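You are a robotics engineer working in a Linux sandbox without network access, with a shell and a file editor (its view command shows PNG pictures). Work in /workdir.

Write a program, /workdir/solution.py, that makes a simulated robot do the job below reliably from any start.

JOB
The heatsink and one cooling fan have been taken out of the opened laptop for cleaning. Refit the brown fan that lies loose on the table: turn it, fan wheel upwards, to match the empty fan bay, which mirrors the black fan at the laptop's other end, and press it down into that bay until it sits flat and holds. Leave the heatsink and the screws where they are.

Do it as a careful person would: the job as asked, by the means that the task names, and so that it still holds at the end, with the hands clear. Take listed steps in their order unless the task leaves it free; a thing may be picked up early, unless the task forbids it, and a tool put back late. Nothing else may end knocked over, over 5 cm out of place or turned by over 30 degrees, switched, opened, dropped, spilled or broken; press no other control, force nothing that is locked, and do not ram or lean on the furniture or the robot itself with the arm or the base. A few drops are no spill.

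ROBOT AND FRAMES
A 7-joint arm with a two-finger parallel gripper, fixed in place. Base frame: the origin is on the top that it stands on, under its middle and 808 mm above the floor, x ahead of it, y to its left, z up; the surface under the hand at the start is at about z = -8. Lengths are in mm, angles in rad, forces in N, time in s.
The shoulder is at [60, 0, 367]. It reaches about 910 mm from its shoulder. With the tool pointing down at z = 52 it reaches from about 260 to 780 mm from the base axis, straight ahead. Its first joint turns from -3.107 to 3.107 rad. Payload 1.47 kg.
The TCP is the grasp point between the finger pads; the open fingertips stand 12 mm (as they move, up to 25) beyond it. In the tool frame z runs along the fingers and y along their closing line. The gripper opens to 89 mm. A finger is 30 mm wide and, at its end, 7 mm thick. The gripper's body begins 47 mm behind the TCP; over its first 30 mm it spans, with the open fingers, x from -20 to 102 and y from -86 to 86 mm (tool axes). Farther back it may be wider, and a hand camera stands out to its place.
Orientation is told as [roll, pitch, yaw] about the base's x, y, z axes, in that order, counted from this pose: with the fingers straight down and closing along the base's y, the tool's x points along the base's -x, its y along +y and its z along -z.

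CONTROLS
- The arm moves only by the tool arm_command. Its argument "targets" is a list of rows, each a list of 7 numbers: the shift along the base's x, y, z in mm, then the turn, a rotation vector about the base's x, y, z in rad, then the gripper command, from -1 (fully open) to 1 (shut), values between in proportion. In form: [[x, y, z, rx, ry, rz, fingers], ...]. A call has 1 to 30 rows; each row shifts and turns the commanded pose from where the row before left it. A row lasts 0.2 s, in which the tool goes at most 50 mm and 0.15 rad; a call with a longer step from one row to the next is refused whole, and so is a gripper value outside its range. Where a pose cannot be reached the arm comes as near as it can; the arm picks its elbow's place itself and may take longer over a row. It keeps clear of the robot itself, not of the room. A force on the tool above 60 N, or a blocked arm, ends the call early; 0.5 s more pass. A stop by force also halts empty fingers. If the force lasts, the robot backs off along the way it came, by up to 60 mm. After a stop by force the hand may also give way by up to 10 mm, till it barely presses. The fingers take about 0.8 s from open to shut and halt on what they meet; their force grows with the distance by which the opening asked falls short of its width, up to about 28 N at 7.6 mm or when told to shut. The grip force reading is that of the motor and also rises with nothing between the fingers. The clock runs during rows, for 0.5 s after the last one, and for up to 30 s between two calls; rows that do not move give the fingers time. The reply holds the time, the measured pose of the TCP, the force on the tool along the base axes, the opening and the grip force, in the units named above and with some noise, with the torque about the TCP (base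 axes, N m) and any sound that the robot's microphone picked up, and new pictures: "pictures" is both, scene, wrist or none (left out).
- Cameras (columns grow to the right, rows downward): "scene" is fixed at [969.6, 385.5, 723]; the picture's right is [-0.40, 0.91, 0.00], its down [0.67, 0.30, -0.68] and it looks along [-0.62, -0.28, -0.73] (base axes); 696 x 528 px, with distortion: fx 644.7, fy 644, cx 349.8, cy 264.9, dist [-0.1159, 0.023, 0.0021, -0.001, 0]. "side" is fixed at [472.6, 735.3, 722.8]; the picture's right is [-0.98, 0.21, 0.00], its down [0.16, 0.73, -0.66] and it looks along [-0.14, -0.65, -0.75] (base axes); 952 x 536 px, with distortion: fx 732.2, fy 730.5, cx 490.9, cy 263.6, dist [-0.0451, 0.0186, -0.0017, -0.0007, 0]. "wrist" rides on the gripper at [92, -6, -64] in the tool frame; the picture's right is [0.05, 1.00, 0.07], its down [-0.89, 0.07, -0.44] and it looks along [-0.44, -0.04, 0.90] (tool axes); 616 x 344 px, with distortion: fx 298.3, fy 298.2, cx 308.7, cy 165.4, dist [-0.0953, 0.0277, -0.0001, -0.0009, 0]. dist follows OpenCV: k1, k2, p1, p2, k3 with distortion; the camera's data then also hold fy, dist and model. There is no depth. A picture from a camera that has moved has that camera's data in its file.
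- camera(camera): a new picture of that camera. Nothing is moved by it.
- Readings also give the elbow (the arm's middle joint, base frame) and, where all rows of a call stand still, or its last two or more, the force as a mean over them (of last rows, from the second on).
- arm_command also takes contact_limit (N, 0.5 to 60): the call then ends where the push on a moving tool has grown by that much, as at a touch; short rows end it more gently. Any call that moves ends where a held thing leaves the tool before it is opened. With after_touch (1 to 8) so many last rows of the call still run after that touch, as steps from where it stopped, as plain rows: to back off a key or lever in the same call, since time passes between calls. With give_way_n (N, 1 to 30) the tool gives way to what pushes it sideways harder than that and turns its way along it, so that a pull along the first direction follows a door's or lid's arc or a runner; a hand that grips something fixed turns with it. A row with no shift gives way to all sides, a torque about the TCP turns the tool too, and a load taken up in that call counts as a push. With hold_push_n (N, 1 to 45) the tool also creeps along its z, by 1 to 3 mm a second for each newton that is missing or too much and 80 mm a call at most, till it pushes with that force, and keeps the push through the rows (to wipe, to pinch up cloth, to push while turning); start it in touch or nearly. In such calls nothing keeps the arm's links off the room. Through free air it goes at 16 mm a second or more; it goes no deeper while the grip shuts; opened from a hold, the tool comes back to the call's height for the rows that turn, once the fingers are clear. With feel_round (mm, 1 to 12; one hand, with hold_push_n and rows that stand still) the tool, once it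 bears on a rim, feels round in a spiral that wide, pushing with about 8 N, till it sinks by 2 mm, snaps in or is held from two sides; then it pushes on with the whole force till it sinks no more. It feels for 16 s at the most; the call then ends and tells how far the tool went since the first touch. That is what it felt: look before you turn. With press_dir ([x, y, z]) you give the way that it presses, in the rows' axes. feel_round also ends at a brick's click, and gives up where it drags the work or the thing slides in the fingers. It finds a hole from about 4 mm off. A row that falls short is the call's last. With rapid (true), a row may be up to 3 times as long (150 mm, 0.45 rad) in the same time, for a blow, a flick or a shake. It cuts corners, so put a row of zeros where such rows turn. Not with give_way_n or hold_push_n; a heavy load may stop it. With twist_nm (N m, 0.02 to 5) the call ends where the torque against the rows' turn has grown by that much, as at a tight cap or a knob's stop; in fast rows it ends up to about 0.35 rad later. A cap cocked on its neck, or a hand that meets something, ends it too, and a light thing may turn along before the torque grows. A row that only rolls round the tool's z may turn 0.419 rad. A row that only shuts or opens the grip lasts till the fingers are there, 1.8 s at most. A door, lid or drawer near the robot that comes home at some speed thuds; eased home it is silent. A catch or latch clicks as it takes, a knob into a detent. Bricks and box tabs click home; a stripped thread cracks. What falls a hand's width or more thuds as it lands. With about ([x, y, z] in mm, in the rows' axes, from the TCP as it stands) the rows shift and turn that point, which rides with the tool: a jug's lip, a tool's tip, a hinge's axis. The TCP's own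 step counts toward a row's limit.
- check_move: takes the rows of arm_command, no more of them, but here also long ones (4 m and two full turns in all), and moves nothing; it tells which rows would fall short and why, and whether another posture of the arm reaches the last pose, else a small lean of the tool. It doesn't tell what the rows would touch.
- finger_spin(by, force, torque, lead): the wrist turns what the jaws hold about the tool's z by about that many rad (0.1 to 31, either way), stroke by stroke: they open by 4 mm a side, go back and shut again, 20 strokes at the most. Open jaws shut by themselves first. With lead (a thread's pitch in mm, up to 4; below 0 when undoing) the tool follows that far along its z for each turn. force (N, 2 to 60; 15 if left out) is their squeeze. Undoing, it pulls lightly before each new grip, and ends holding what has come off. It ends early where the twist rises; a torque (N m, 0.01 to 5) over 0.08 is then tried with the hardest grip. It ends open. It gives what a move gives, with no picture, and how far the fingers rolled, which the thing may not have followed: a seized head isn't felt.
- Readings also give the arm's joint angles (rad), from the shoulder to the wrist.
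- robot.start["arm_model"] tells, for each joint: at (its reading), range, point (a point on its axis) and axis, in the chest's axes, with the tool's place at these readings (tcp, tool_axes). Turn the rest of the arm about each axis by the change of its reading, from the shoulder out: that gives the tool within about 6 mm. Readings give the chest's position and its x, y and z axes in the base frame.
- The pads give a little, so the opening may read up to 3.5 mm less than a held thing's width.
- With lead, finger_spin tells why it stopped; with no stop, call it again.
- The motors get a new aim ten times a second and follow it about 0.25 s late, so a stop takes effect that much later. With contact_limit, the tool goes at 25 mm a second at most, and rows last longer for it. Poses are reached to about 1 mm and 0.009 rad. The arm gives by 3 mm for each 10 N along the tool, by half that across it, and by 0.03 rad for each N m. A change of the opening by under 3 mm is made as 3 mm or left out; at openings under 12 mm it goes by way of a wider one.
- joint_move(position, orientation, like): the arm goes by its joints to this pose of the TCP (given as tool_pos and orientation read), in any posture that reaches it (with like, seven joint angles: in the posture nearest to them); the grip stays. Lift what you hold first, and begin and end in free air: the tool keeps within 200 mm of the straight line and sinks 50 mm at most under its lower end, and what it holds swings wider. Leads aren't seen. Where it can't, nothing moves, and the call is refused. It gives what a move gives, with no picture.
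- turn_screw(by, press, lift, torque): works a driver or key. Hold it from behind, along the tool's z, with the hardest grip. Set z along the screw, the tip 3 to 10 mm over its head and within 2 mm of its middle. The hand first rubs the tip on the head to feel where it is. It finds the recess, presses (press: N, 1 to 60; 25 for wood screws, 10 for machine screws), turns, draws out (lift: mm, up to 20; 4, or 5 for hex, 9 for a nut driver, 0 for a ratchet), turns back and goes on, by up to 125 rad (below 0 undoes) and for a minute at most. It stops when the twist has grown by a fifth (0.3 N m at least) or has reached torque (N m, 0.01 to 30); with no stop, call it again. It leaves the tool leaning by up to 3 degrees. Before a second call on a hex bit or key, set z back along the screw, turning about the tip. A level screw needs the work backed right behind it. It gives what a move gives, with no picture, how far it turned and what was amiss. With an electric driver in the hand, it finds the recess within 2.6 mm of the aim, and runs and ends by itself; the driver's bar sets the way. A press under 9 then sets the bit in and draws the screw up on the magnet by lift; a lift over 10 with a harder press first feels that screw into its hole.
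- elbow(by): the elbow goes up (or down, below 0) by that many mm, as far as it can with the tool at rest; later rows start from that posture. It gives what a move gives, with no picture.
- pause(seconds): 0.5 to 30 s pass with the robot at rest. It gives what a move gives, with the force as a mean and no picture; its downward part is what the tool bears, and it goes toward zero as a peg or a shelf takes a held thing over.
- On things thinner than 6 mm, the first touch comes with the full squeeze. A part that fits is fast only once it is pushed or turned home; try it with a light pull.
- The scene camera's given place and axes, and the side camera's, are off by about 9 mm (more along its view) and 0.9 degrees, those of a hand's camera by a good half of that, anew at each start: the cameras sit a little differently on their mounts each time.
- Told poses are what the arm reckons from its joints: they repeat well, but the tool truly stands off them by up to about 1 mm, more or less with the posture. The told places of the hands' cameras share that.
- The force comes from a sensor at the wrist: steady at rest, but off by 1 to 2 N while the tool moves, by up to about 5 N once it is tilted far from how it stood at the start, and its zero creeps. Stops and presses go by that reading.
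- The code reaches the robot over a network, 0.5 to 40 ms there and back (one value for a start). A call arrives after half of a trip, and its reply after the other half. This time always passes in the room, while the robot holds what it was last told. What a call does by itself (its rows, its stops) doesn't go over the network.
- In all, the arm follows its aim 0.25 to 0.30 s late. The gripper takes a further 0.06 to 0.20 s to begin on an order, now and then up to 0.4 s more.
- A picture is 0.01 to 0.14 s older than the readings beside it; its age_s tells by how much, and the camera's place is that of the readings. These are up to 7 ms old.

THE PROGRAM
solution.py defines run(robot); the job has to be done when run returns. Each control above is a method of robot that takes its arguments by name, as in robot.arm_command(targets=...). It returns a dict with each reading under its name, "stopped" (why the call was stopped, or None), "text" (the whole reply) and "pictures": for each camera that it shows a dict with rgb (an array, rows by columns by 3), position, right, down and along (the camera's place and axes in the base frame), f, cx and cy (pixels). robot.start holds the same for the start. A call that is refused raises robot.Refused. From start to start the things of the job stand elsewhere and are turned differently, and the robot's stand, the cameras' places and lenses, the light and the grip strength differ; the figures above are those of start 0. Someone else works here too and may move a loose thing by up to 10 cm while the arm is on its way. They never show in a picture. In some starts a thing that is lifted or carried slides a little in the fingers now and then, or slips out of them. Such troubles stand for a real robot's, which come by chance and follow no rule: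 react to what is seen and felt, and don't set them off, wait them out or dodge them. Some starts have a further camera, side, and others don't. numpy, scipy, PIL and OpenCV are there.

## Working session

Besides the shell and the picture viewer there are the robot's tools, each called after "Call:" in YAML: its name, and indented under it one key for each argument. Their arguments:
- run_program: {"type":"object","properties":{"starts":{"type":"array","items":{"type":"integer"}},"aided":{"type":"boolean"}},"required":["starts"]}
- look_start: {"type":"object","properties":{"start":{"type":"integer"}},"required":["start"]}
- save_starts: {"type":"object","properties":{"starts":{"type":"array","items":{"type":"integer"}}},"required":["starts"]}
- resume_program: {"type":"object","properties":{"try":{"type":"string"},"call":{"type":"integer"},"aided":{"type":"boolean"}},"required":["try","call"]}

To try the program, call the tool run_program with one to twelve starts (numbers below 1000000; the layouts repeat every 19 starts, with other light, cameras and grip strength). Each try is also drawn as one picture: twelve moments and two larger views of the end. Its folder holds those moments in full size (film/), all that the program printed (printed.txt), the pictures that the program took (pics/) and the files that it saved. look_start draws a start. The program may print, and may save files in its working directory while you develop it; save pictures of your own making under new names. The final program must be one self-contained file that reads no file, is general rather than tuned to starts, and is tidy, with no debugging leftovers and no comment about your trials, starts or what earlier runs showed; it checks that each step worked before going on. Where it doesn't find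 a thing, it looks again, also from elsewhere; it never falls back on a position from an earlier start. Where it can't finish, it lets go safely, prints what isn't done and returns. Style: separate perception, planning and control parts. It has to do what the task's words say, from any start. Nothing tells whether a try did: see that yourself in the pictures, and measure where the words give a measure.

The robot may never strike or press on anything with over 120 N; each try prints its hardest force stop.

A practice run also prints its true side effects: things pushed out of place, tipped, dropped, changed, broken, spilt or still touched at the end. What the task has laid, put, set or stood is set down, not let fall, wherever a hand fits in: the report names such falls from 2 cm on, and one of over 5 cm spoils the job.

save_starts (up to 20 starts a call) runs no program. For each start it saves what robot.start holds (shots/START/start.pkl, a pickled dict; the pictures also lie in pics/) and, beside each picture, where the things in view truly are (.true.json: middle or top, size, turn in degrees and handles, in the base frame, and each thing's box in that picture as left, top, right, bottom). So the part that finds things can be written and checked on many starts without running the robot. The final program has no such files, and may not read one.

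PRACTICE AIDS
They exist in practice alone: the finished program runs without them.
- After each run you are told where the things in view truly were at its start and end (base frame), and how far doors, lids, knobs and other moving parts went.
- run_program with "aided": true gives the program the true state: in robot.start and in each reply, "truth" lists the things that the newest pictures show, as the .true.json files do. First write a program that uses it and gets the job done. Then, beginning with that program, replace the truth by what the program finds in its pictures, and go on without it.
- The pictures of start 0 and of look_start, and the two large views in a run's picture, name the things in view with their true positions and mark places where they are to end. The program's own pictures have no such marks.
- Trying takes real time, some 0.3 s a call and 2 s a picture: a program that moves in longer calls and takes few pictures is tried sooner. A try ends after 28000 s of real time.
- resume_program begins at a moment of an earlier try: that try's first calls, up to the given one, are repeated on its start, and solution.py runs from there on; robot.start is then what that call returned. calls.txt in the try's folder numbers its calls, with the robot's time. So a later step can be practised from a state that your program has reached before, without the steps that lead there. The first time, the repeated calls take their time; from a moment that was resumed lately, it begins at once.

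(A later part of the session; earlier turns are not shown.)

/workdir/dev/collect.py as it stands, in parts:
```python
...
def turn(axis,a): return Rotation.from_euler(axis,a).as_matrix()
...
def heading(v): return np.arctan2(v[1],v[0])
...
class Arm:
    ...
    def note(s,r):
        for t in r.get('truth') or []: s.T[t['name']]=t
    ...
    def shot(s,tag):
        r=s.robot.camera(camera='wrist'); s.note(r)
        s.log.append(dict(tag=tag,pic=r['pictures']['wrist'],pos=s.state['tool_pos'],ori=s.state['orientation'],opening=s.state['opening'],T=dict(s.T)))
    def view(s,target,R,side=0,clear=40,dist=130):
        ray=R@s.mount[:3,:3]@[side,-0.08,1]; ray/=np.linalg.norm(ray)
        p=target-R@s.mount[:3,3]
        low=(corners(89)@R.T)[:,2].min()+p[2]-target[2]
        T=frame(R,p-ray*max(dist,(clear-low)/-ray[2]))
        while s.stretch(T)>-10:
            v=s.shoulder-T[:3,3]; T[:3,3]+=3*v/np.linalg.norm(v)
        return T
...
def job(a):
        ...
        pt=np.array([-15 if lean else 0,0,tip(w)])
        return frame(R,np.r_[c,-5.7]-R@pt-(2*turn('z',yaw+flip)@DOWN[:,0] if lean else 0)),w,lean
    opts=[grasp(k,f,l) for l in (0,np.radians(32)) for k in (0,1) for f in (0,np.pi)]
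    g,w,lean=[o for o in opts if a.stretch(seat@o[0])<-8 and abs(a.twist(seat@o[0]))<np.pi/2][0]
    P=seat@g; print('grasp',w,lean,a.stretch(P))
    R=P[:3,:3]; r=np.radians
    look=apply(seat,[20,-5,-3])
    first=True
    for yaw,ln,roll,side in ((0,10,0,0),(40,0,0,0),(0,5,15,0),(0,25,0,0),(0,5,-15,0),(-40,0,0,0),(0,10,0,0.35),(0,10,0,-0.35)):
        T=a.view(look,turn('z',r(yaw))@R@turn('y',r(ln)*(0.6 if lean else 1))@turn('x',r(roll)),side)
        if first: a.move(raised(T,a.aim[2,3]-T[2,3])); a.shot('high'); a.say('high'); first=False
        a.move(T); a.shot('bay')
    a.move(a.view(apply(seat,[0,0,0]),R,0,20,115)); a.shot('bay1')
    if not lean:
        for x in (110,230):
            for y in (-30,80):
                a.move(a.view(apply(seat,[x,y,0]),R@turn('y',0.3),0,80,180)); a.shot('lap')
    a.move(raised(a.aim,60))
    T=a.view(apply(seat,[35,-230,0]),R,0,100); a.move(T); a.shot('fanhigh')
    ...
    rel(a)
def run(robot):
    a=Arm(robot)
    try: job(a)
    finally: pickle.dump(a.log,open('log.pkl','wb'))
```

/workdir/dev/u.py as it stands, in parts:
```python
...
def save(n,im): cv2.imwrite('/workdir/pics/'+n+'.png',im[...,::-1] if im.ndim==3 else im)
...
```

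Call:
run_program:
  starts: [8,13]
  aided: true

```text
start 8: the program ran to its end; ended at 60 s after 56 calls; force stops 0; side effects: none; picture: runs/009_start8/film.png
truly, at the start (base frame, mm): opened laptop middle [334.0, 640.0, 4.0], turned -93.0 degrees; plastic pry card middle [184.0, 431.0, -7.0], turned -67.0 degrees; blue precision screwdriver middle [190.0, 662.0, 3.0], turned -5.0 degrees; red antenna lead middle [310.0, 501.0, 8.0], turned to -0.0 degrees (shut 0.0, open 150.0); black cooling fan middle [305.0, 534.0, 4.0], turned -93.0 degrees; teal ssd middle [225.0, 642.0, 5.0], turned -93.0 degrees; right fan wheel middle [313.0, 527.0, 4.0], turned to -0.0 degrees (shut 0.0, open 360.0); usb board connector latch middle [347.0, 560.0, 4.0], turned to -0.0 degrees (shut 0.0, open 90.0); memory shield middle [262.0, 675.0, 5.0], turned -93.0 degrees; usb board ribbon cable middle [363.0, 559.0, 2.0], turned to -0.0 degrees (shut 0.0, open 50.0); screw dish middle [177.0, 274.0, 1.0], turned -91.0 degrees; left fan wheel middle [92.0, 708.0, -5.0], turned to 0.0 degrees (shut 0.0, open 360.0); sensor ribbon cable middle [361.0, 589.0, 2.0], turned to -0.0 degrees (shut 0.0, open 50.0); brown cooling fan middle [80.0, 707.0, -5.0], turned -95.0 degrees; backlight ribbon cable middle [361.0, 600.0, 2.0], turned to -0.0 degrees (shut 0.0, open 50.0); keyboard connector latch middle [350.0, 626.0, 4.0], turned to -0.0 degrees (shut 0.0, open 90.0)
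truly, at the end (base frame, mm): opened laptop middle [334.0, 640.0, 4.0], turned -93.0 degrees; audio board connector latch middle [354.0, 721.0, 4.0], turned to -0.0 degrees (shut 0.0, open 90.0); brown cooling fan middle [314.0, 759.0, 4.0], turned -93.0 degrees; left fan wheel middle [326.0, 761.0, 4.0], turned to -0.2 degrees (shut 0.0, open 360.0); audio board ribbon cable middle [365.0, 722.0, 2.0], turned to -0.0 degrees (shut 0.0, open 50.0); memory shield middle [262.0, 675.0, 5.0], turned -93.0 degrees; laptop lid middle [336.0, 640.0, -5.0], turned to -0.0 degrees (shut 0.0, open 135.0); touchpad ribbon cable middle [375.0, 662.0, 2.0], turned to -0.0 degrees (shut 0.0, open 50.0); keyboard connector latch middle [350.0, 626.0, 4.0], turned to -0.0 degrees (shut 0.0, open 90.0); keyboard ribbon cable middle [374.0, 624.0, 2.0], turned to -0.0 degrees (shut 0.0, open 50.0); teal ssd middle [225.0, 642.0, 5.0], turned -93.0 degrees; white antenna lead middle [317.0, 838.0, -3.0], turned to 0.0 degrees (shut 0.0, open 150.0); laptop power button middle [248.0, 825.0, 5.0], slid to -0.0 (shut 0.0, open 1.0); sensor ribbon cable middle [361.0, 589.0, 2.0], turned to -0.0 degrees (shut 0.0, open 50.0); blue precision screwdriver middle [190.0, 662.0, 3.0], turned -5.0 degrees; usb board ribbon cable middle [363.0, 559.0, 2.0], turned to 0.0 degrees (shut 0.0, open 50.0)
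truly, parts that move: red antenna lead turns from 0 (shut) to 150 (open) degrees: -0 at the start, -0 to -0 on the way, -0 at the end; right fan wheel turns from 0 (shut) to 360 (open) degrees: -0 at the start, -0 to -0 on the way, -0 at the end; usb board connector latch turns from 0 (shut) to 90 (open) degrees: -0 at the start, -0 to -0 on the way, -0 at the end; usb board ribbon cable turns from 0 (shut) to 50 (open) degrees: -0 at the start, -0 to -0 on the way, 0 at the end; left fan wheel turns from 0 (shut) to 360 (open) degrees: 0 at the start, -0.2 to 0.1 on the way, -0.2 at the end; sensor ribbon cable turns from 0 (shut) to 50 (open) degrees: -0 at the start, -0 to -0 on the way, -0 at the end; backlight ribbon cable turns from 0 (shut) to 50 (open) degrees: -0 at the start, -0 to -0 on the way, -0 at the end; keyboard connector latch turns from 0 (shut) to 90 (open) degrees: -0 at the start, -0 to -0 on the way, -0 at the end
grasp 83.5 0.5585053606381855 -11.357935294884442
high [306.6, 686.3, 253.6] [0.1, -0.2, 0.1] 88.7 [1.2, 0.6, -0.0, 1.6, 0.6, 0.3, -0.9] []
table -4.9 [83.4, 708.7, 11.2] [0.3, 0.0, 0.4] 88.7 [1.8, 1.2, -0.2, 1.4, 0.9, 0.0, -0.7] ["stopped in row 14: the force on the tool changed by as much as was asked; the commanded pose now lies on the row's line, as far al"]
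shut [83.9, 708.0, 13.5] [0.8, 0.1, 1.7] 82.9 [1.8, 1.1, -0.2, 1.4, 0.9, 0.0, -0.7] []
   REL [ -53.6 -257.2   -9. ] -3.0 tilt 0 [-8.0, -2.0]
   REL [-119.7  -27.3   21. ] -1.0 tilt 0 [22.0, 28.0]
down 2.6 [317.4, 761.7, 23.7] [0.2, -1.1, 0.6] 82.9 [1.3, 1.5, -0.2, 0.7, 0.7, 0.5, -0.7] ["stopped in row 7: the force on the tool changed by as much as was asked; the commanded pose now lies on the row's line, as far alo"]
   REL [-119.7  -27.3    2. ] -1.0 tilt 0 [2.0, 9.0]
   REL [-117.8  -26.2   -1. ] 0.0 tilt 0 [0.0, 6.0]
  ! [317.2, 757.5, 35.0] [0.1, 0.7, 1.0] 44.1 [1.3, 1.4, -0.2, 0.8, 0.7, 0.4, -0.8] ['heard: snap', "stopped in row 13: the force on the tool changed by as much as was asked; the commanded pose now lies on the row's line, as far al"]
press [317.2, 757.5, 35.0] [0.1, 0.7, 1.0] 44.1 [1.3, 1.4, -0.2, 0.8, 0.7, 0.4, -0.8] ['heard: snap', "stopped in row 13: the force on the tool changed by as much as was asked; the commanded pose now lies on the row's line, as far al"]
   REL [-117.8  -26.2    0. ] 0.0 tilt 0 [1.0, 7.0]

start 13: the program ran to its end; ended at 71 s after 66 calls; force stops 0; side effects: none; picture: runs/009_start13/film.png
truly, at the start (base frame, mm): opened laptop middle [394.0, 337.0, 8.0], turned 6.0 degrees; brown cooling fan middle [372.0, 73.0, -1.0], turned 4.0 degrees; left fan wheel middle [369.0, 85.0, -1.0], turned to 0.0 degrees (shut 0.0, open 360.0); blue precision screwdriver middle [398.0, 190.0, 7.0], turned 95.0 degrees; plastic pry card middle [640.0, 169.0, -3.0], turned 33.0 degrees; teal ssd middle [409.0, 229.0, 8.0], turned 6.0 degrees
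truly, at the end (base frame, mm): opened laptop middle [394.0, 338.0, 8.0], turned 6.0 degrees; laptop power button middle [226.0, 223.0, 8.0], slid to -0.0 (shut 0.0, open 1.0); memory shield middle [372.0, 261.0, 9.0], turned 6.0 degrees; audio board connector latch middle [312.0, 344.0, 8.0], turned to -0.0 degrees (shut 0.0, open 90.0); white antenna lead middle [202.0, 290.0, 1.0], turned to 0.0 degrees (shut 0.0, open 150.0); audio board ribbon cable middle [309.0, 355.0, 6.0], turned to -0.0 degrees (shut 0.0, open 50.0); touchpad connector latch middle [369.0, 351.0, 8.0], turned to -0.0 degrees (shut 0.0, open 90.0); teal ssd middle [410.0, 229.0, 8.0], turned 6.0 degrees; laptop lid middle [394.0, 339.0, -1.0], turned to -0.0 degrees (shut 0.0, open 135.0); touchpad ribbon cable middle [367.0, 374.0, 5.0], turned to -0.0 degrees (shut 0.0, open 50.0); keyboard connector latch middle [406.0, 355.0, 8.0], turned to -0.0 degrees (shut 0.0, open 90.0); blue precision screwdriver middle [398.0, 190.0, 7.0], turned 95.0 degrees; ssd screw middle [449.0, 234.0, 9.0], turned 6.0 degrees; keyboard ribbon cable middle [404.0, 379.0, 5.0], turned to -0.0 degrees (shut 0.0, open 50.0); backlight ribbon cable middle [430.0, 370.0, 6.0], turned to -0.0 degrees (shut 0.0, open 50.0); red screwdriver middle [161.0, 351.0, 3.0], turned -168.0 degrees
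truly, parts that move: left fan wheel turns from 0 (shut) to 360 (open) degrees: 0 at the start, 0 to 0 on the way, 0 at the end; laptop power button slides from 0 (shut) to 1 (open) mm: -0 at the start, -0 to -0 on the way, -0 at the end; audio board ribbon cable turns from 0 (shut) to 50 (open) degrees: -0 at the start, -0 to -0 on the way, -0 at the end; laptop lid turns from 0 (shut) to 135 (open) degrees: -0 at the start, -0 to -0 on the way, -0 at the end; keyboard connector latch turns from 0 (shut) to 90 (open) degrees: -0 at the start, -0 to -0 on the way, -0 at the end; white antenna lead turns from 0 (shut) to 150 (open) degrees: 0 at the start, 0 to 0 on the way, 0 at the end; touchpad ribbon cable turns from 0 (shut) to 50 (open) degrees: -0 at the start, -0 to -0 on the way, -0 at the end; keyboard ribbon cable turns from 0 (shut) to 50 (open) degrees: -0 at the start, -0 to -0 on the way, -0 at the end
8.8 [-0.2, 1.5, 1.5, 2.0, 1.6, -1.2, -3.1] ['out of reach, approached as far as the arm can: row 1 (row 1: joint 7 at its end (1 is at the shoulder); short by 30.0 mm and 0.0 ']
  ! [384.9, 331.5, 104.5] [0.1, 0.3, -0.2] 88.8 [-0.2, 1.6, 1.5, 2.0, 1.5, -1.3, -3.1] ['out of reach, approached as far as the arm can: row 1 (row 1: joint 7 at its end (1 is at the shoulder); short by 31.0 mm and 0.0 ']
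  ! [356.1, 166.4, 139.1] [0.0, 0.3, -0.1] 88.8 [-0.6, 1.7, 1.7, 2.4, 1.5, -1.7, -3.1] ['out of reach, approached as far as the arm can: row 6 (row 6: joint 6, 7 at its end (1 is at the shoulder); short by 35.0 mm and 0']
  ! [356.1, 146.9, 126.0] [0.1, 0.4, -0.2] 88.8 [-0.7, 1.6, 1.6, 2.4, 1.6, -1.5, -3.1] ['out of reach, approached as far as the arm can: row 1 (row 1: joint 7 at its end (1 is at the shoulder); short by 10.0 mm and 0.01']
  ! [357.6, 143.4, 124.0] [0.0, 0.1, -0.1] 88.8 [-0.7, 1.5, 1.6, 2.4, 1.6, -1.5, -3.1] ['out of reach, approached as far as the arm can: row 1 (row 1: joint 7 at its end (1 is at the shoulder); short by 26.0 mm and 0.01']
  ! [358.2, 138.7, 121.1] [0.1, 0.4, -0.1] 88.8 [-0.7, 1.5, 1.6, 2.4, 1.6, -1.4, -3.1] ['out of reach, approached as far as the arm can: row 1 (row 1: joint 7 at its end (1 is at the shoulder); short by 29.0 mm and 0.01']
  ! [358.5, 128.8, 105.7] [0.2, 0.3, -0.3] 80.0 [-0.8, 1.6, 1.6, 2.4, 1.5, -1.5, -3.1] ['out of reach, approached as far as the arm can: row 1 (row 1: joint 7 at its end (1 is at the shoulder); short by 10.0 mm and 0.01']
table 66.2 [358.8, 129.1, 85.2] [0.0, 0.4, 0.0] 80.0 [-0.7, 1.4, 1.4, 2.4, 1.6, -1.3, -3.0] []
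shut [358.4, 128.9, 88.6] [0.2, 0.3, -0.1] 0.0 [-0.7, 1.4, 1.4, 2.4, 1.6, -1.3, -3.0] []
   REL [ -49.5 -260.3   -9. ] -2.0 tilt 0 [-4.0, 2.0]
   REL [ -49.5 -260.3   -9. ] -2.0 tilt 0 [-4.0, 2.0]
down 4.9 [278.6, 304.2, 28.8] [0.0, 0.4, 0.4] 0.0 [0.0, 1.4, 1.2, 2.2, 1.5, -1.2, -2.7] ["stopped in row 6: the force on the tool changed by as much as was asked; the commanded pose now lies on the row's line, as far alo"]
   REL [ -49.5 -260.3   -9. ] -2.0 tilt 0 [-4.0, 2.0]
   REL [ -49.5 -260.3   -9. ] -2.0 tilt 0 [-4.0, 2.0]
press [278.0, 304.0, 28.1] [0.4, -0.1, 2.7] 44.4 [0.0, 1.4, 1.2, 2.2, 1.5, -1.2, -2.6] []
press2 [278.0, 303.9, 28.0] [-1.0, 0.4, 0.8] 43.9 [0.0, 1.4, 1.2, 2.2, 1.5, -1.2, -2.7] ["stopped in row 8: the force on the tool changed by as much as was asked; the commanded pose now lies on the row's line, as far alo"]
   REL [ -49.6 -261.2   -9. ] -2.0 tilt 0 [-4.0, 2.0]
```

```bash
cd /workdir && head -6 runs/009_start13/printed.txt | cut -c1-200; cd dev; python3 -c "
from u import *
L=pickle.load(open('../runs/009_start8/log.pkl','rb'))
L=[l for i,l in enumerate(L) if i in (1,2,5,10,14,15,18,20,23)]
ims=[cv2.putText(l['pic']['rgb'].copy(),l['tag'],(5,20),0,0.6,(0,255,0),2) for l in L]
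save('a',np.vstack([np.hstack(ims[i:i+3]) for i in range(0,len(ims),3)]))
"
```

```text
grasp 69.2 0 -335.7865870430459
high [307.5, 256.5, 197.8] [0.3, -0.2, 0.0] 88.8 [1.0, -0.2, -0.3, 2.7, 0.2, 0.5, -1.1] []
  ! [368.8, 246.9, 92.2] [-0.2, 0.2, -0.2] 88.8 [-0.5, 1.5, 1.5, 2.2, 1.6, -1.2, -3.1] ['out of reach, approached as far as the arm can: row 3 (row 3: joint 7 at its end (1 is at the shoulder); short 
  ! [383.2, 333.2, 104.0] [0.2, -0.1, -0.1] 88.8 [-0.2, 1.5, 1.5, 2.0, 1.6, -1.2, -3.1] ['out of reach, approached as far as the arm can: row 4 (row 4: joint 7 at its end (1 is at the shoulder); short
  ! [383.5, 331.7, 103.9] [-0.1, 0.0, -0.2] 88.8 [-0.2, 1.5, 1.5, 2.0, 1.6, -1.2, -3.1] ['out of reach, approached as far as the arm can: row 1 (row 1: joint 7 at its end (1 is at the shoulder); short
  ! [384.9, 331.5, 104.5] [0.1, 0.3, -0.2] 88.8 [-0.2, 1.6, 1.5, 2.0, 1.5, -1.3, -3.1] ['out of reach, approached as far as the arm can: row 1 (row 1: joint 7 at its end (1 is at the shoulder); short 
```

View /workdir/pics/a.png

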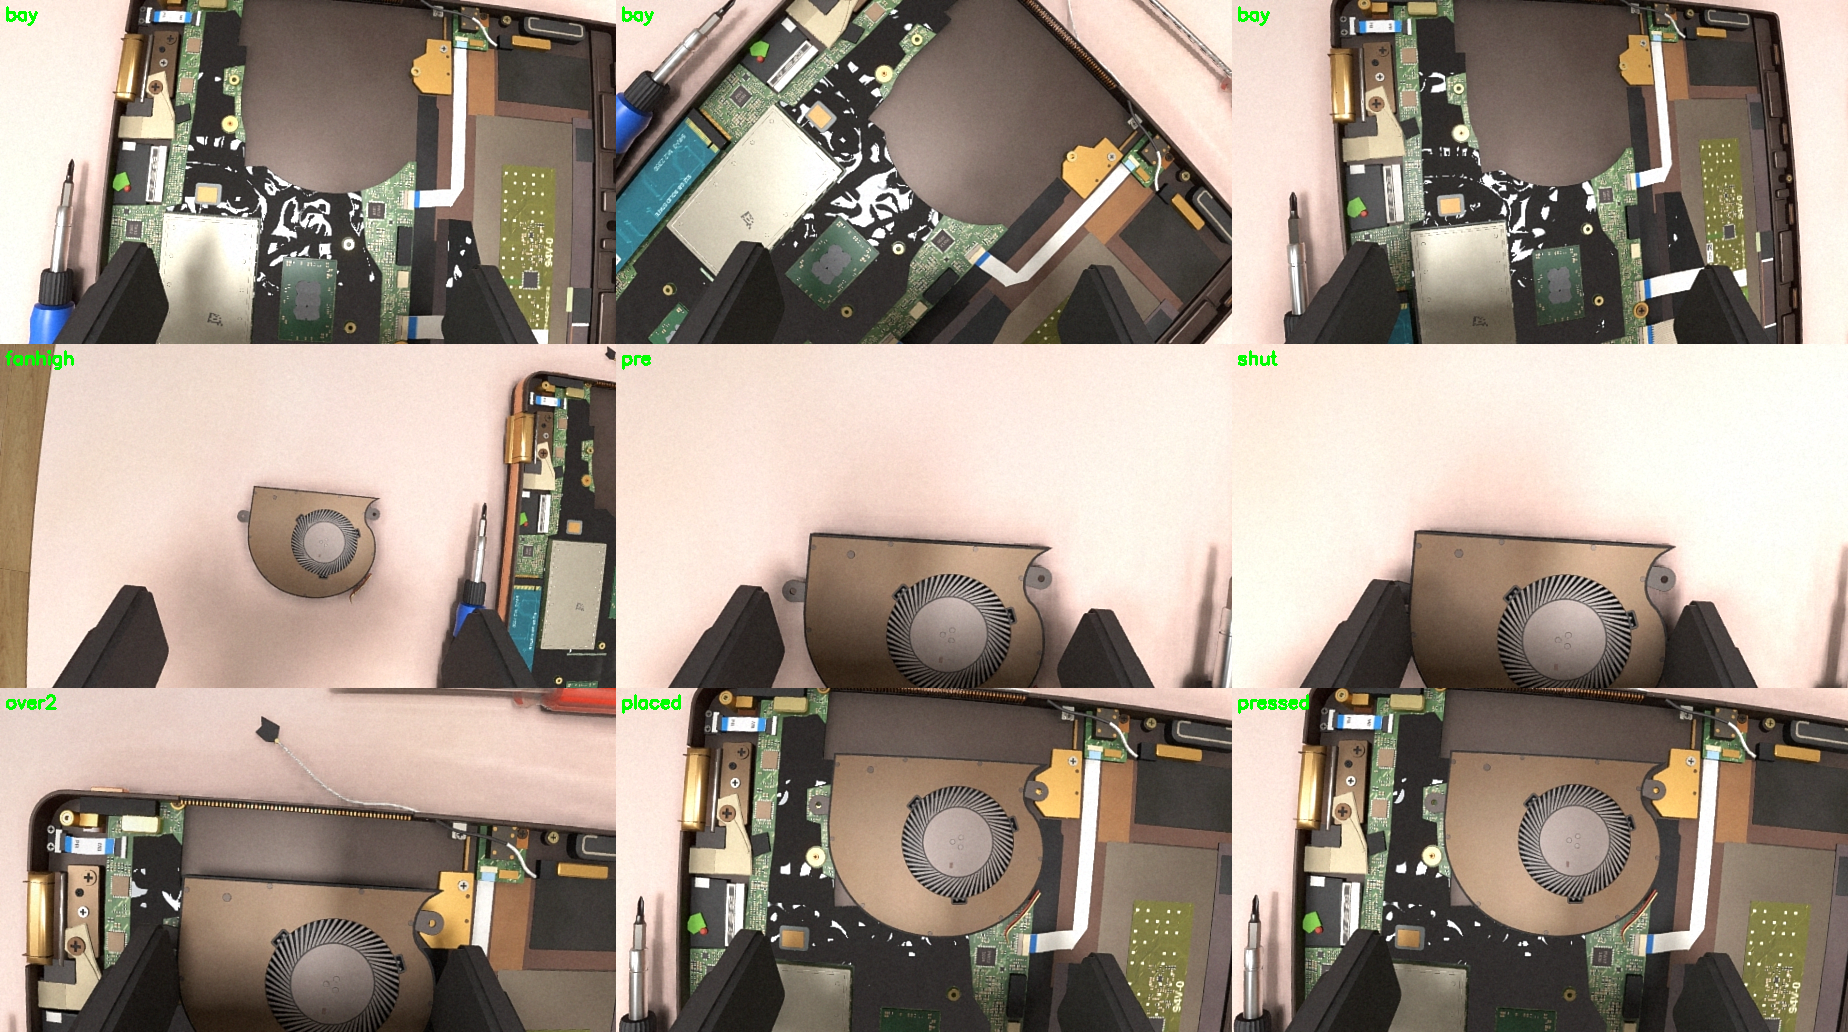

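```bash
cd /workdir && python3 - <<'E'
s=open('dev/collect.py').read()
old=s[s.index("    for yaw,ln,roll,side in"):s.index("        if first:")]
new='''    az=heading(look-a.shoulder); inward=np.array([-np.sin(az),np.cos(az),0])
    for yaw,ln,side in ((0,0,0),(40,0,0),(0,15,0),(-40,0,0),(0,-12,0),(0,0,0.4),(0,0,-0.4)):
        T=a.view(look,Rotation.from_rotvec(inward*r(ln)).as_matrix()@R@turn('z',r(yaw)),side)
'''
s=s.replace(old,new)
s=s.replace("""        r=s.robot.camera(camera='wrist'); s.note(r)
""","""        r=s.robot.camera(camera='wrist'); s.note(r); open('q.txt','a').write(f"{tag} {s.state['tool_pos']} {np.round(s.state['joint angles'],2).tolist()} {s.state['elbow'][2]}\\n")
""")
s=s.replace("def run(robot):\n","def run(robot):\n    import sys; sys.stdout=open('out.txt','w',buffering=1)\n")
open('dev/collect.py','w').write(s)
E
cp dev/collect.py solution.py
```

```text
(no output)
```

Call:
run_program:
  starts: [13,9,11,10]
  aided: true

```text
start 13: the program ran to its end; ended at 71 s after 64 calls; force stops 0; side effects: none; picture: runs/010_start13/film.png
truly, at the start (base frame, mm): opened laptop middle [394.0, 337.0, 8.0], turned 6.0 degrees; brown cooling fan middle [372.0, 73.0, -1.0], turned 4.0 degrees; left fan wheel middle [369.0, 85.0, -1.0], turned to 0.0 degrees (shut 0.0, open 360.0); blue precision screwdriver middle [398.0, 190.0, 7.0], turned 95.0 degrees; plastic pry card middle [640.0, 169.0, -3.0], turned 33.0 degrees; teal ssd middle [409.0, 229.0, 8.0], turned 6.0 degrees
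truly, at the end (base frame, mm): opened laptop middle [394.0, 337.0, 8.0], turned 6.0 degrees; brown cooling fan middle [281.0, 302.0, 9.0], turned 5.0 degrees; left fan wheel middle [277.0, 313.0, 10.0], turned to 3.2 degrees (shut 0.0, open 360.0); laptop power button middle [225.0, 222.0, 8.0], slid to -0.0 (shut 0.0, open 1.0); memory shield middle [371.0, 261.0, 9.0], turned 6.0 degrees; audio board connector latch middle [311.0, 344.0, 8.0], turned to -0.0 degrees (shut 0.0, open 90.0); white antenna lead middle [202.0, 289.0, 1.0], turned to 0.0 degrees (shut 0.0, open 150.0); audio board ribbon cable middle [309.0, 355.0, 6.0], turned to -0.0 degrees (shut 0.0, open 50.0); touchpad connector latch middle [369.0, 351.0, 8.0], turned to -0.0 degrees (shut 0.0, open 90.0); teal ssd middle [409.0, 229.0, 8.0], turned 6.0 degrees; laptop lid middle [394.0, 338.0, -1.0], turned to -0.0 degrees (shut 0.0, open 135.0); touchpad ribbon cable middle [366.0, 374.0, 5.0], turned to -0.0 degrees (shut 0.0, open 50.0); keyboard connector latch middle [406.0, 355.0, 8.0], turned to -0.0 degrees (shut 0.0, open 90.0); blue precision screwdriver middle [398.0, 190.0, 7.0], turned 95.0 degrees; ssd screw middle [449.0, 233.0, 9.0], turned 6.0 degrees; keyboard ribbon cable middle [403.0, 378.0, 5.0], turned to -0.0 degrees (shut 0.0, open 50.0)
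truly, parts that move: left fan wheel turns from 0 (shut) to 360 (open) degrees: 0 at the start, 0 to 3.4 on the way, 3.2 at the end; laptop power button slides from 0 (shut) to 1 (open) mm: -0 at the start, -0 to -0 on the way, -0 at the end; audio board ribbon cable turns from 0 (shut) to 50 (open) degrees: -0 at the start, -0 to -0 on the way, -0 at the end; laptop lid turns from 0 (shut) to 135 (open) degrees: -0 at the start, -0 to -0 on the way, -0 at the end; white antenna lead turns from 0 (shut) to 150 (open) degrees: 0 at the start, 0 to 0 on the way, 0 at the end; keyboard connector latch turns from 0 (shut) to 90 (open) degrees: -0 at the start, -0 to -0 on the way, -0 at the end; touchpad ribbon cable turns from 0 (shut) to 50 (open) degrees: -0 at the start, -0 to -0 on the way, -0 at the end; keyboard ribbon cable turns from 0 (shut) to 50 (open) degrees: -0 at the start, -0 to -0 on the way, -0 at the end

start 9: the program ran to its end; ended at 41 s after 37 calls; force stops 0; side effects: the hand isn't clear of laptop; picture: runs/010_start9/film.png
truly, at the start (base frame, mm): opened laptop middle [271.0, 585.0, 6.0], turned -91.0 degrees; red antenna lead middle [252.0, 445.0, 10.0], turned to -0.0 degrees (shut 0.0, open 150.0); black cooling fan middle [246.0, 478.0, 6.0], turned -91.0 degrees; right fan wheel middle [254.0, 471.0, 6.0], turned to -0.0 degrees (shut 0.0, open 360.0); plastic pry card middle [207.0, 325.0, -5.0], turned 116.0 degrees; usb board connector latch middle [286.0, 505.0, 6.0], turned to -0.0 degrees (shut 0.0, open 90.0); usb board ribbon cable middle [303.0, 504.0, 4.0], turned to -0.0 degrees (shut 0.0, open 50.0); steel tweezers middle [351.0, 324.0, -1.0], turned -76.0 degrees; tweezers leg middle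 [341.0, 315.0, -1.0], turned to -0.0 degrees (shut 0.0, open 3.0); ssd screw middle [161.0, 543.0, 7.0], turned -91.0 degrees; sensor ribbon cable middle [299.0, 535.0, 4.0], turned to -0.0 degrees (shut 0.0, open 50.0); heatsink screw middle [140.0, 250.0, 0.0], turned -66.0 degrees; backlight ribbon cable middle [299.0, 545.0, 4.0], turned to -0.0 degrees (shut 0.0, open 50.0); screw dish middle [163.0, 233.0, 3.0], turned -66.0 degrees; heatsink screw middle [138.0, 233.0, 0.0], turned -66.0 degrees; keyboard connector latch middle [288.0, 571.0, 6.0], turned to -0.0 degrees (shut 0.0, open 90.0)
truly, at the end (base frame, mm): opened laptop middle [271.0, 585.0, 6.0], turned -91.0 degrees; left fan wheel middle [179.0, 691.0, 12.0], turned to 3.9 degrees (shut 0.0, open 360.0); brown cooling fan middle [166.0, 690.0, 13.0], turned -97.0 degrees; memory shield middle [198.0, 617.0, 7.0], turned -91.0 degrees; laptop power button middle [178.0, 767.0, 7.0], slid to -0.0 (shut 0.0, open 1.0); audio board connector latch middle [288.0, 666.0, 6.0], turned to -0.0 degrees (shut 0.0, open 90.0); audio board ribbon cable middle [299.0, 668.0, 4.0], turned to -0.0 degrees (shut 0.0, open 50.0); white antenna lead middle [247.0, 782.0, -1.0], turned to 0.0 degrees (shut 0.0, open 150.0); teal ssd middle [162.0, 583.0, 7.0], turned -91.0 degrees; laptop lid middle [272.0, 585.0, -3.0], turned to -0.0 degrees (shut 0.0, open 135.0); touchpad ribbon cable middle [311.0, 608.0, 4.0], turned to -0.0 degrees (shut 0.0, open 50.0); keyboard connector latch middle [288.0, 571.0, 6.0], turned to -0.0 degrees (shut 0.0, open 90.0); blue precision screwdriver middle [120.0, 599.0, 5.0], turned 2.0 degrees; keyboard ribbon cable middle [311.0, 570.0, 4.0], turned to -0.0 degrees (shut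 0.0, open 50.0); backlight ribbon cable middle [299.0, 545.0, 4.0], turned to -0.0 degrees (shut 0.0, open 50.0); sensor ribbon cable middle [299.0, 535.0, 4.0], turned to -0.0 degrees (shut 0.0, open 50.0)
truly, parts that move: red antenna lead turns from 0 (shut) to 150 (open) degrees: -0 at the start, -0 to -0 on the way, -0 at the end; right fan wheel turns from 0 (shut) to 360 (open) degrees: -0 at the start, -0 to -0 on the way, -0 at the end; usb board connector latch turns from 0 (shut) to 90 (open) degrees: -0 at the start, -0 to -0 on the way, -0 at the end; usb board ribbon cable turns from 0 (shut) to 50 (open) degrees: -0 at the start, -0 to -0 on the way, -0 at the end; tweezers leg turns from 0 (shut) to 3 (open) degrees: -0 at the start, -0 to -0 on the way, -0 at the end; sensor ribbon cable turns from 0 (shut) to 50 (open) degrees: -0 at the start, -0 to -0 on the way, -0 at the end; backlight ribbon cable turns from 0 (shut) to 50 (open) degrees: -0 at the start, -0 to -0 on the way, -0 at the end; keyboard connector latch turns from 0 (shut) to 90 (open) degrees: -0 at the start, -0 to -0 on the way, -0 at the end

start 11: the program ran to its end; ended at 66 s after 62 calls; force stops 0; side effects: none; picture: runs/010_start11/film.png
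truly, at the start (base frame, mm): opened laptop middle [474.0, 114.0, 6.0], turned -133.0 degrees; usb board ribbon cable middle [443.0, 33.0, 4.0], turned to -0.0 degrees (shut 0.0, open 50.0); keyboard ribbon cable middle [493.0, 77.0, 4.0], turned to -0.0 degrees (shut 0.0, open 50.0); sensor ribbon cable middle [460.0, 58.0, 4.0], turned to -0.0 degrees (shut 0.0, open 50.0); backlight ribbon cable middle [467.0, 66.0, 4.0], turned to -0.0 degrees (shut 0.0, open 50.0); sensor connector latch middle [452.0, 66.0, 6.0], turned to -0.0 degrees (shut 0.0, open 90.0); backlight connector latch middle [459.0, 74.0, 6.0], turned to -0.0 degrees (shut 0.0, open 90.0); usb board connector latch middle [431.0, 45.0, 6.0], turned to -0.0 degrees (shut 0.0, open 90.0); keyboard connector latch middle [476.0, 93.0, 6.0], turned to -0.0 degrees (shut 0.0, open 90.0); touchpad ribbon cable middle [519.0, 104.0, 4.0], turned to -0.0 degrees (shut 0.0, open 50.0); heatsink middle [661.0, -64.0, -2.0], turned -134.0 degrees; touchpad connector latch middle [502.0, 121.0, 6.0], turned to -0.0 degrees (shut 0.0, open 90.0); laptop lid middle [475.0, 114.0, -2.0], turned to -0.0 degrees (shut 0.0, open 135.0); right fan wheel middle [384.0, 42.0, 6.0], turned to -0.0 degrees (shut 0.0, open 360.0); red antenna lead middle [365.0, 24.0, 10.0], turned to -0.0 degrees (shut 0.0, open 150.0); black cooling fan middle [382.0, 52.0, 6.0], turned -133.0 degrees
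truly, at the end (base frame, mm): opened laptop middle [474.0, 114.0, 6.0], turned -133.0 degrees; brown cooling fan middle [535.0, 218.0, 6.0], turned -134.0 degrees; left fan wheel middle [546.0, 212.0, 6.0], turned to -0.9 degrees (shut 0.0, open 360.0); white antenna lead middle [589.0, 276.0, -1.0], turned to 0.0 degrees (shut 0.0, open 150.0); audio board connector latch middle [541.0, 163.0, 6.0], turned to -0.0 degrees (shut 0.0, open 90.0); memory shield middle [441.0, 187.0, 7.0], turned -133.0 degrees; audio board ribbon cable middle [550.0, 157.0, 4.0], turned to -0.0 degrees (shut 0.0, open 50.0); touchpad connector latch middle [502.0, 121.0, 6.0], turned to -0.0 degrees (shut 0.0, open 90.0); teal ssd middle [392.0, 187.0, 7.0], turned -133.0 degrees; laptop lid middle [475.0, 114.0, -2.0], turned to -0.0 degrees (shut 0.0, open 135.0); touchpad ribbon cable middle [519.0, 104.0, 4.0], turned to 0.0 degrees (shut 0.0, open 50.0); keyboard connector latch middle [476.0, 93.0, 6.0], turned to -0.0 degrees (shut 0.0, open 90.0); blue precision screwdriver middle [376.0, 221.0, 5.0], turned -43.0 degrees; keyboard ribbon cable middle [493.0, 77.0, 4.0], turned to -0.0 degrees (shut 0.0, open 50.0); ssd screw middle [364.0, 158.0, 7.0], turned -133.0 degrees; red screwdriver middle [660.0, 259.0, 2.0], turned 54.0 degrees
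truly, parts that move: usb board ribbon cable turns from 0 (shut) to 50 (open) degrees: -0 at the start, -0 to -0 on the way, -0 at the end; keyboard ribbon cable turns from 0 (shut) to 50 (open) degrees: -0 at the start, -0 to -0 on the way, -0 at the end; sensor ribbon cable turns from 0 (shut) to 50 (open) degrees: -0 at the start, -0 to -0 on the way, -0 at the end; backlight ribbon cable turns from 0 (shut) to 50 (open) degrees: -0 at the start, -0 to -0 on the way, -0 at the end; sensor connector latch turns from 0 (shut) to 90 (open) degrees: -0 at the start, -0 to -0 on the way, -0 at the end; backlight connector latch turns from 0 (shut) to 90 (open) degrees: -0 at the start, -0 to -0 on the way, -0 at the end; usb board connector latch turns from 0 (shut) to 90 (open) degrees: -0 at the start, -0 to -0 on the way, -0 at the end; keyboard connector latch turns from 0 (shut) to 90 (open) degrees: -0 at the start, -0 to -0 on the way, -0 at the end

start 10: the program ran to its end; ended at 68 s after 63 calls; force stops 0; side effects: none; picture: runs/010_start10/film.png
truly, at the start (base frame, mm): opened laptop middle [474.0, 61.0, 7.0], turned -136.0 degrees; usb board ribbon cable middle [439.0, -18.0, 5.0], turned to -0.0 degrees (shut 0.0, open 50.0); usb board connector latch middle [428.0, -5.0, 7.0], turned to -0.0 degrees (shut 0.0, open 90.0); sensor ribbon cable middle [458.0, 6.0, 5.0], turned to -0.0 degrees (shut 0.0, open 50.0); steel tweezers middle [363.0, -104.0, -2.0], turned -146.0 degrees; tweezers leg middle [352.0, -99.0, -2.0], turned to -0.0 degrees (shut 0.0, open 3.0); backlight ribbon cable middle [465.0, 14.0, 5.0], turned to -0.0 degrees (shut 0.0, open 50.0); sensor connector latch middle [450.0, 14.0, 7.0],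 turned to -0.0 degrees (shut 0.0, open 90.0); keyboard ribbon cable middle [492.0, 23.0, 5.0], turned to -0.0 degrees (shut 0.0, open 50.0); backlight connector latch middle [457.0, 22.0, 7.0], turned to -0.0 degrees (shut 0.0, open 90.0); heatsink middle [682.0, -75.0, -3.0], turned -132.0 degrees; right fan screw middle [415.0, 14.0, 7.0], turned -136.0 degrees; red antenna lead middle [361.0, -24.0, 10.0], turned to -0.0 degrees (shut 0.0, open 150.0); right fan wheel middle [381.0, -7.0, 6.0], turned to 0.0 degrees (shut 0.0, open 360.0); keyboard connector latch middle [476.0, 40.0, 7.0], turned to -0.0 degrees (shut 0.0, open 90.0); nylon spudger middle [325.0, -213.0, -3.0], turned 45.0 degrees
truly, at the end (base frame, mm): opened laptop middle [474.0, 61.0, 7.0], turned -136.0 degrees; brown cooling fan middle [544.0, 159.0, 8.0], turned -137.0 degrees; left fan wheel middle [555.0, 152.0, 9.0], turned to -0.4 degrees (shut 0.0, open 360.0); laptop power button middle [537.0, 255.0, 6.0], slid to -0.0 (shut 0.0, open 1.0); memory shield middle [445.0, 136.0, 7.0], turned -136.0 degrees; audio board connector latch middle [543.0, 107.0, 7.0], turned to -0.0 degrees (shut 0.0, open 90.0); white antenna lead middle [597.0, 217.0, 0.0], turned to 0.2 degrees (shut 0.0, open 150.0); audio board ribbon cable middle [552.0, 100.0, 5.0], turned to -0.0 degrees (shut 0.0, open 50.0); touchpad connector latch middle [502.0, 66.0, 7.0], turned to -0.0 degrees (shut 0.0, open 90.0); teal ssd middle [396.0, 138.0, 6.0], turned -136.0 degrees; laptop lid middle [475.0, 60.0, -2.0], turned to -0.0 degrees (shut 0.0, open 135.0); touchpad ribbon cable middle [518.0, 49.0, 5.0], turned to -0.0 degrees (shut 0.0, open 50.0); blue precision screwdriver middle [386.0, 198.0,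 5.0], turned -41.0 degrees; keyboard connector latch middle [476.0, 40.0, 7.0], turned to -0.0 degrees (shut 0.0, open 90.0); keyboard ribbon cable middle [492.0, 23.0, 5.0], turned to -0.0 degrees (shut 0.0, open 50.0); ssd screw middle [367.0, 110.0, 6.0], turned -136.0 degrees
truly, parts that move: usb board ribbon cable turns from 0 (shut) to 50 (open) degrees: -0 at the start, -0 to -0 on the way, -0 at the end; usb board connector latch turns from 0 (shut) to 90 (open) degrees: -0 at the start, -0 to -0 on the way, -0 at the end; sensor ribbon cable turns from 0 (shut) to 50 (open) degrees: -0 at the start, -0 to -0 on the way, -0 at the end; tweezers leg turns from 0 (shut) to 3 (open) degrees: -0 at the start, -0 to -0 on the way, -0 at the end; backlight ribbon cable turns from 0 (shut) to 50 (open) degrees: -0 at the start, -0 to -0 on the way, -0 at the end; sensor connector latch turns from 0 (shut) to 90 (open) degrees: -0 at the start, -0 to -0 on the way, -0 at the end; keyboard ribbon cable turns from 0 (shut) to 50 (open) degrees: -0 at the start, -0 to -0 on the way, -0 at the end; backlight connector latch turns from 0 (shut) to 90 (open) degrees: -0 at the start, -0 to -0 on the way, -0 at the end
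```

```bash
cd /workdir && for d in $(ls -d runs/* | tail -4); do echo $d; cut -c1-120 $d/out.txt; awk 'NR%2==1' $d/q.txt; done
```

```text
runs/010_start10
grasp 69.2 0 -204.18896425648154
high [501.7, 171.5, 215.4] [0.0, -0.1, -0.1] 89.0 [0.3, 0.2, 0.1, 2.2, -0.0, 0.8, 1.2] []
table -5.7 [327.2, 297.6, 9.7] [-0.1, 0.1, 0.6] 80.0 [1.0, 0.6, -0.1, 2.4, 0.5, 0.2, 1.2] ["stopped in row 16: the force
shut [326.8, 297.4, 13.2] [-0.1, -0.1, 0.1] 69.1 [1.1, 0.6, -0.1, 2.4, 0.5, 0.2, 1.2] []
   REL [ -57.4 -276.8  -10. ] 4.0 tilt 0 [-6.0, 0.0]
   REL [-118.4  -21.9   18. ] -1.0 tilt 1 [21.0, 29.0]
down 3.7 [545.2, 158.6, 26.6] [-0.5, 0.0, 1.6] 69.1 [0.6, 0.7, -0.2, 2.0, 0.4, 0.4, 0.9] ["stopped in row 7: the force o
   REL [-119.1  -21.2    2. ] -1.0 tilt 2 [4.0, 14.0]
   REL [-118.4  -21.9    1. ] 0.0 tilt 4 [1.0, 14.0]
press [544.8, 158.9, 35.7] [-0.1, 0.1, 1.7] 44.5 [0.6, 0.7, -0.2, 2.0, 0.4, 0.4, 0.9] ["stopped in row 9: the force on t
press2 [545.7, 159.3, 35.8] [-0.1, -0.2, 2.8] 43.5 [0.6, 0.7, -0.2, 2.0, 0.4, 0.4, 0.9] ["stopped in row 8: the force on
   REL [-118.4  -21.9    1. ] -1.0 tilt 4 [1.0, 14.0]
high [501.7, 171.5, 215.4] [0.26, 0.17, 0.11, 2.18, -0.02, 0.8, 1.19] 646.9
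bay [519.8, 181.0, 64.4] [0.45, 0.56, -0.07, 2.13, 0.1, 0.45, 1.8] 587.1
bay [494.0, 153.2, 64.2] [0.14, 0.5, 0.18, 2.26, -0.22, 0.39, 0.6] 598.9
bay [533.7, 208.8, 59.6] [0.4, 0.63, 0.02, 2.03, -0.03, 0.49, 1.24] 572.9
bay1 [515.2, 188.0, 54.0] [0.38, 0.59, 0.01, 2.13, -0.02, 0.42, 1.21] 582.1
lap [488.2, 53.0, 105.7] [0.67, 0.32, -0.5, 2.5, -0.49, 0.22, 1.48] 631.0
lap [401.7, -30.3, 105.3] [0.77, 0.16, -0.92, 2.77, -1.04, 0.07, 1.71] 651.0
fan [316.2, 349.0, 41.9] [1.22, 0.53, -0.22, 2.34, 0.39, 0.3, 1.37] 594.0
fan [295.8, 323.3, 44.5] [1.22, 0.46, -0.21, 2.46, 0.41, 0.24, 1.36] 606.0
shut [326.8, 297.4, 13.2] [1.05, 0.57, -0.13, 2.43, 0.46, 0.17, 1.22] 586.0
over [544.8, 158.2, 42.9] [0.6, 0.68, -0.26, 2.04, 0.37, 0.46, 0.86] 563.1
touch [545.2, 158.6, 26.6] [0.58, 0.72, -0.24, 2.03, 0.38, 0.43, 0.85] 552.9
pressed [536.8, 210.6, 50.8] [0.69, 0.68, -0.26, 2.0, 0.34, 0.51, 0.98] 562.1
pressed [514.0, 185.9, 53.1] [0.68, 0.61, -0.26, 2.12, 0.35, 0.45, 0.94] 578.0
runs/010_start11
grasp 69.2 0 -188.77506583965635
high [503.9, 231.9, 217.2] [0.0, 0.1, 0.1] 88.9 [-0.2, 0.3, 0.8, 2.1, -0.3, 0.9, 1.4] []
table -4.9 [319.6, 320.7, 10.4] [0.1, 0.0, 0.8] 80.1 [0.5, 0.6, 0.2, 2.4, -0.7, 0.2, 2.2] ["stopped in row 14: the force
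shut [319.1, 319.7, 13.9] [-0.2, 0.2, 0.1] 68.9 [0.5, 0.6, 0.3, 2.4, -0.7, 0.2, 2.1] []
   REL [ -44.4 -258.8   -8. ] -2.0 tilt 0 [-5.0, 1.0]
   REL [-118.3  -25.6   21. ] -1.0 tilt 0 [24.0, 30.0]
down 2.2 [539.2, 214.5, 24.1] [-0.7, 0.4, 0.6] 68.9 [0.1, 0.8, 0.3, 2.0, -0.5, 0.5, 1.5] ["stopped in row 9: the force o
   REL [-118.3  -25.6    2. ] -1.0 tilt 0 [4.0, 11.0]
   REL [-117.7  -26.3   -1. ] -1.0 tilt 0 [2.0, 8.0]
  ! [539.6, 215.1, 32.6] [-0.6, 0.2, 1.6] 43.9 [0.1, 0.8, 0.3, 2.0, -0.5, 0.5, 1.5] ['heard: snap', "stopped in row 11: 
press [539.6, 215.1, 32.6] [-0.6, 0.2, 1.6] 43.9 [0.1, 0.8, 0.3, 2.0, -0.5, 0.5, 1.5] ['heard: snap', "stopped in row 11
   REL [-117.7  -26.3    0. ] -1.0 tilt 0 [3.0, 9.0]
high [503.9, 231.9, 217.2] [-0.24, 0.32, 0.76, 2.07, -0.29, 0.86, 1.44] 632.9
bay [522.9, 234.5, 58.1] [0.09, 0.68, 0.37, 2.01, -0.46, 0.53, 2.23] 564.0
bay [490.9, 216.0, 57.8] [-0.21, 0.7, 0.64, 2.13, -0.79, 0.57, 1.06] 564.0
bay [536.6, 271.1, 57.5] [0.04, 0.79, 0.5, 1.87, -0.61, 0.64, 1.67] 540.9
bay1 [514.6, 247.4, 45.7] [-0.01, 0.75, 0.5, 1.99, -0.66, 0.56, 1.7] 549.0
lap [504.2, 108.8, 104.4] [0.0, 0.37, 0.26, 2.35, -0.94, 0.43, 1.85] 621.9
lap [421.7, 21.0, 104.3] [-0.08, 0.15, 0.09, 2.68, -1.18, 0.23, 1.9] 648.9
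fan [317.2, 380.2, 35.6] [0.58, 0.62, 0.34, 2.23, -0.56, 0.37, 2.15] 577.1
fan [295.2, 354.1, 36.4] [0.56, 0.56, 0.34, 2.35, -0.6, 0.31, 2.2] 589.0
shut [319.1, 319.7, 13.9] [0.53, 0.6, 0.26, 2.37, -0.65, 0.23, 2.15] 579.1
over [539.5, 213.6, 43.6] [0.05, 0.73, 0.36, 1.97, -0.5, 0.52, 1.52] 552.9
touch [539.2, 214.5, 24.1] [0.08, 0.78, 0.33, 1.96, -0.52, 0.49, 1.53] 540.9
pressed [534.5, 275.1, 41.6] [0.2, 0.78, 0.34, 1.87, -0.45, 0.57, 1.58] 539.9
pressed [515.0, 247.9, 46.4] [0.13, 0.71, 0.35, 2.0, -0.48, 0.52, 1.58] 557.8
runs/010_start13
grasp 69.2 0 -335.7865870430459
high [306.5, 262.0, 197.5] [0.4, -0.4, 0.0] 88.8 [0.8, -0.1, 0.0, 2.6, 0.0, 0.7, -0.9] []
table -5.2 [372.1, 75.8, 12.1] [-0.2, -0.2, 0.8] 80.0 [0.3, 0.5, 0.0, 2.7, 0.2, -0.0, -1.6] ["stopped in row 15: the for
shut [372.5, 76.0, 15.7] [-0.2, 0.2, -0.2] 69.1 [0.3, 0.5, 0.0, 2.7, 0.2, -0.0, -1.6] []
   REL [ -48.5 -260.4   -9. ] -2.0 tilt 0 [-4.0, 2.0]
   REL [-119.1  -23.7   21. ] 0.0 tilt 0 [26.0, 32.0]
down 3.4 [278.1, 304.1, 27.3] [-0.1, 0.2, -0.4] 69.1 [1.1, 0.5, -0.1, 2.5, 0.3, 0.1, -0.9] ["stopped in row 7: the force
   REL [-118.1  -23.8    2. ] 0.0 tilt 2 [6.0, 15.0]
   REL [-118.1  -23.8    1. ] 0.0 tilt 3 [3.0, 15.0]
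press [278.5, 303.9, 37.3] [0.1, 0.4, 0.8] 44.4 [1.1, 0.4, -0.1, 2.6, 0.2, 0.2, -0.9] ["stopped in row 9: the force on t
press2 [279.4, 304.5, 37.6] [-0.1, -0.1, 1.3] 43.6 [1.1, 0.4, -0.1, 2.6, 0.2, 0.2, -0.9] ["stopped in row 8: the force o
   REL [-116.  -23.    1.] -1.0 tilt 3 [4.0, 15.0]
high [306.5, 262.0, 197.5] [0.78, -0.14, 0.03, 2.61, 0.01, 0.68, -0.87] 664.0
bay [283.9, 265.3, 64.5] [1.02, 0.29, -0.11, 2.67, 0.18, 0.19, -0.25] 633.1
bay [326.4, 273.4, 64.8] [0.66, 0.35, 0.11, 2.55, -0.15, 0.25, -1.46] 625.1
bay [257.1, 257.1, 59.8] [1.12, 0.27, -0.14, 2.74, 0.28, 0.13, -0.97] 636.0
bay1 [286.1, 257.5, 54.3] [1.02, 0.32, -0.11, 2.68, 0.24, 0.14, -1.01] 629.0
lap [388.8, 347.9, 107.1] [0.56, 0.39, 0.23, 2.34, 0.57, 0.28, -1.44] 618.9
lap [507.6, 359.8, 106.6] [0.52, 0.61, 0.11, 1.94, 0.43, 0.49, -1.44] 577.9
fan [345.4, 28.4, 40.3] [0.14, 0.3, -0.0, 2.84, 0.16, -0.0, -1.65] 630.9
fan [377.5, 30.9, 44.9] [0.2, 0.32, -0.05, 2.75, 0.21, 0.07, -1.7] 627.8
shut [372.5, 76.0, 15.7] [0.28, 0.46, 0.01, 2.7, 0.24, -0.02, -1.58] 607.1
over [277.4, 303.8, 45.3] [1.12, 0.41, -0.12, 2.56, 0.24, 0.18, -0.91] 616.1
touch [278.1, 304.1, 27.3] [1.08, 0.47, -0.08, 2.54, 0.26, 0.13, -0.92] 604.2
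pressed [251.8, 254.5, 48.8] [1.06, 0.31, -0.08, 2.75, 0.22, 0.08, -0.9] 630.2
pressed [284.7, 258.3, 53.6] [0.99, 0.32, -0.09, 2.68, 0.17, 0.14, -0.94] 628.1
runs/010_start9
grasp 83.5 0.5585053606381855 -82.32497326192913
high [247.5, 625.0, 230.2] [0.0, 0.8, -0.6] 88.8 [1.2, 0.5, 0.1, 1.9, 0.5, 0.2, -0.7] []
table -5.4 [7.5, 632.8, 12.7] [-0.3, 0.9, 0.3] 88.8 [1.6, 1.0, 0.2, 1.8, 0.8, -0.3, -0.7] ["stopped in row 14: the force
shut [7.8, 632.1, 15.3] [0.1, 0.7, -0.1] 83.2 [1.6, 1.0, 0.2, 1.8, 0.8, -0.3, -0.7] []
   REL [ -41.4 -266.8   -9. ] 2.0 tilt 0 [-6.0, 0.0]
  ! [207.4, 693.2, 44.3] [-0.2, 0.9, -0.3] 21.4 [1.3, 1.0, 0.1, 1.6, 0.5, 0.0, -0.8] ['stopped in row 10: the held thing
   REL [-103.2 -106.8    7. ] -6.0 tilt 4 [6.0, 19.0]
high [247.5, 625.0, 230.2] [1.24, 0.46, 0.05, 1.93, 0.52, 0.24, -0.75] 607.0
bay [239.0, 620.9, 79.3] [1.13, 0.82, 0.27, 1.83, 0.94, -0.06, -0.55] 531.0
bay [256.0, 630.1, 79.5] [1.0, 0.85, 0.31, 1.86, 0.26, -0.07, -1.37] 523.2
bay [185.8, 618.9, 63.6] [1.14, 0.85, 0.36, 1.9, 0.84, -0.18, -1.11] 524.1
bay1 [251.9, 646.1, 46.3] [1.11, 0.96, 0.26, 1.7, 0.71, -0.04, -1.06] 494.0
fan [-30.2, 567.6, 42.5] [1.6, 0.84, 0.33, 2.08, 0.81, -0.46, -0.69] 525.0
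fan [12.3, 572.4, 42.6] [1.47, 0.83, 0.34, 2.11, 0.69, -0.44, -0.67] 527.0
shut [7.8, 632.1, 15.3] [1.63, 0.98, 0.17, 1.82, 0.75, -0.29, -0.68] 486.9
over [207.4, 693.2, 44.3] [1.29, 1.03, 0.14, 1.56, 0.55, 0.01, -0.78] 473.1
```

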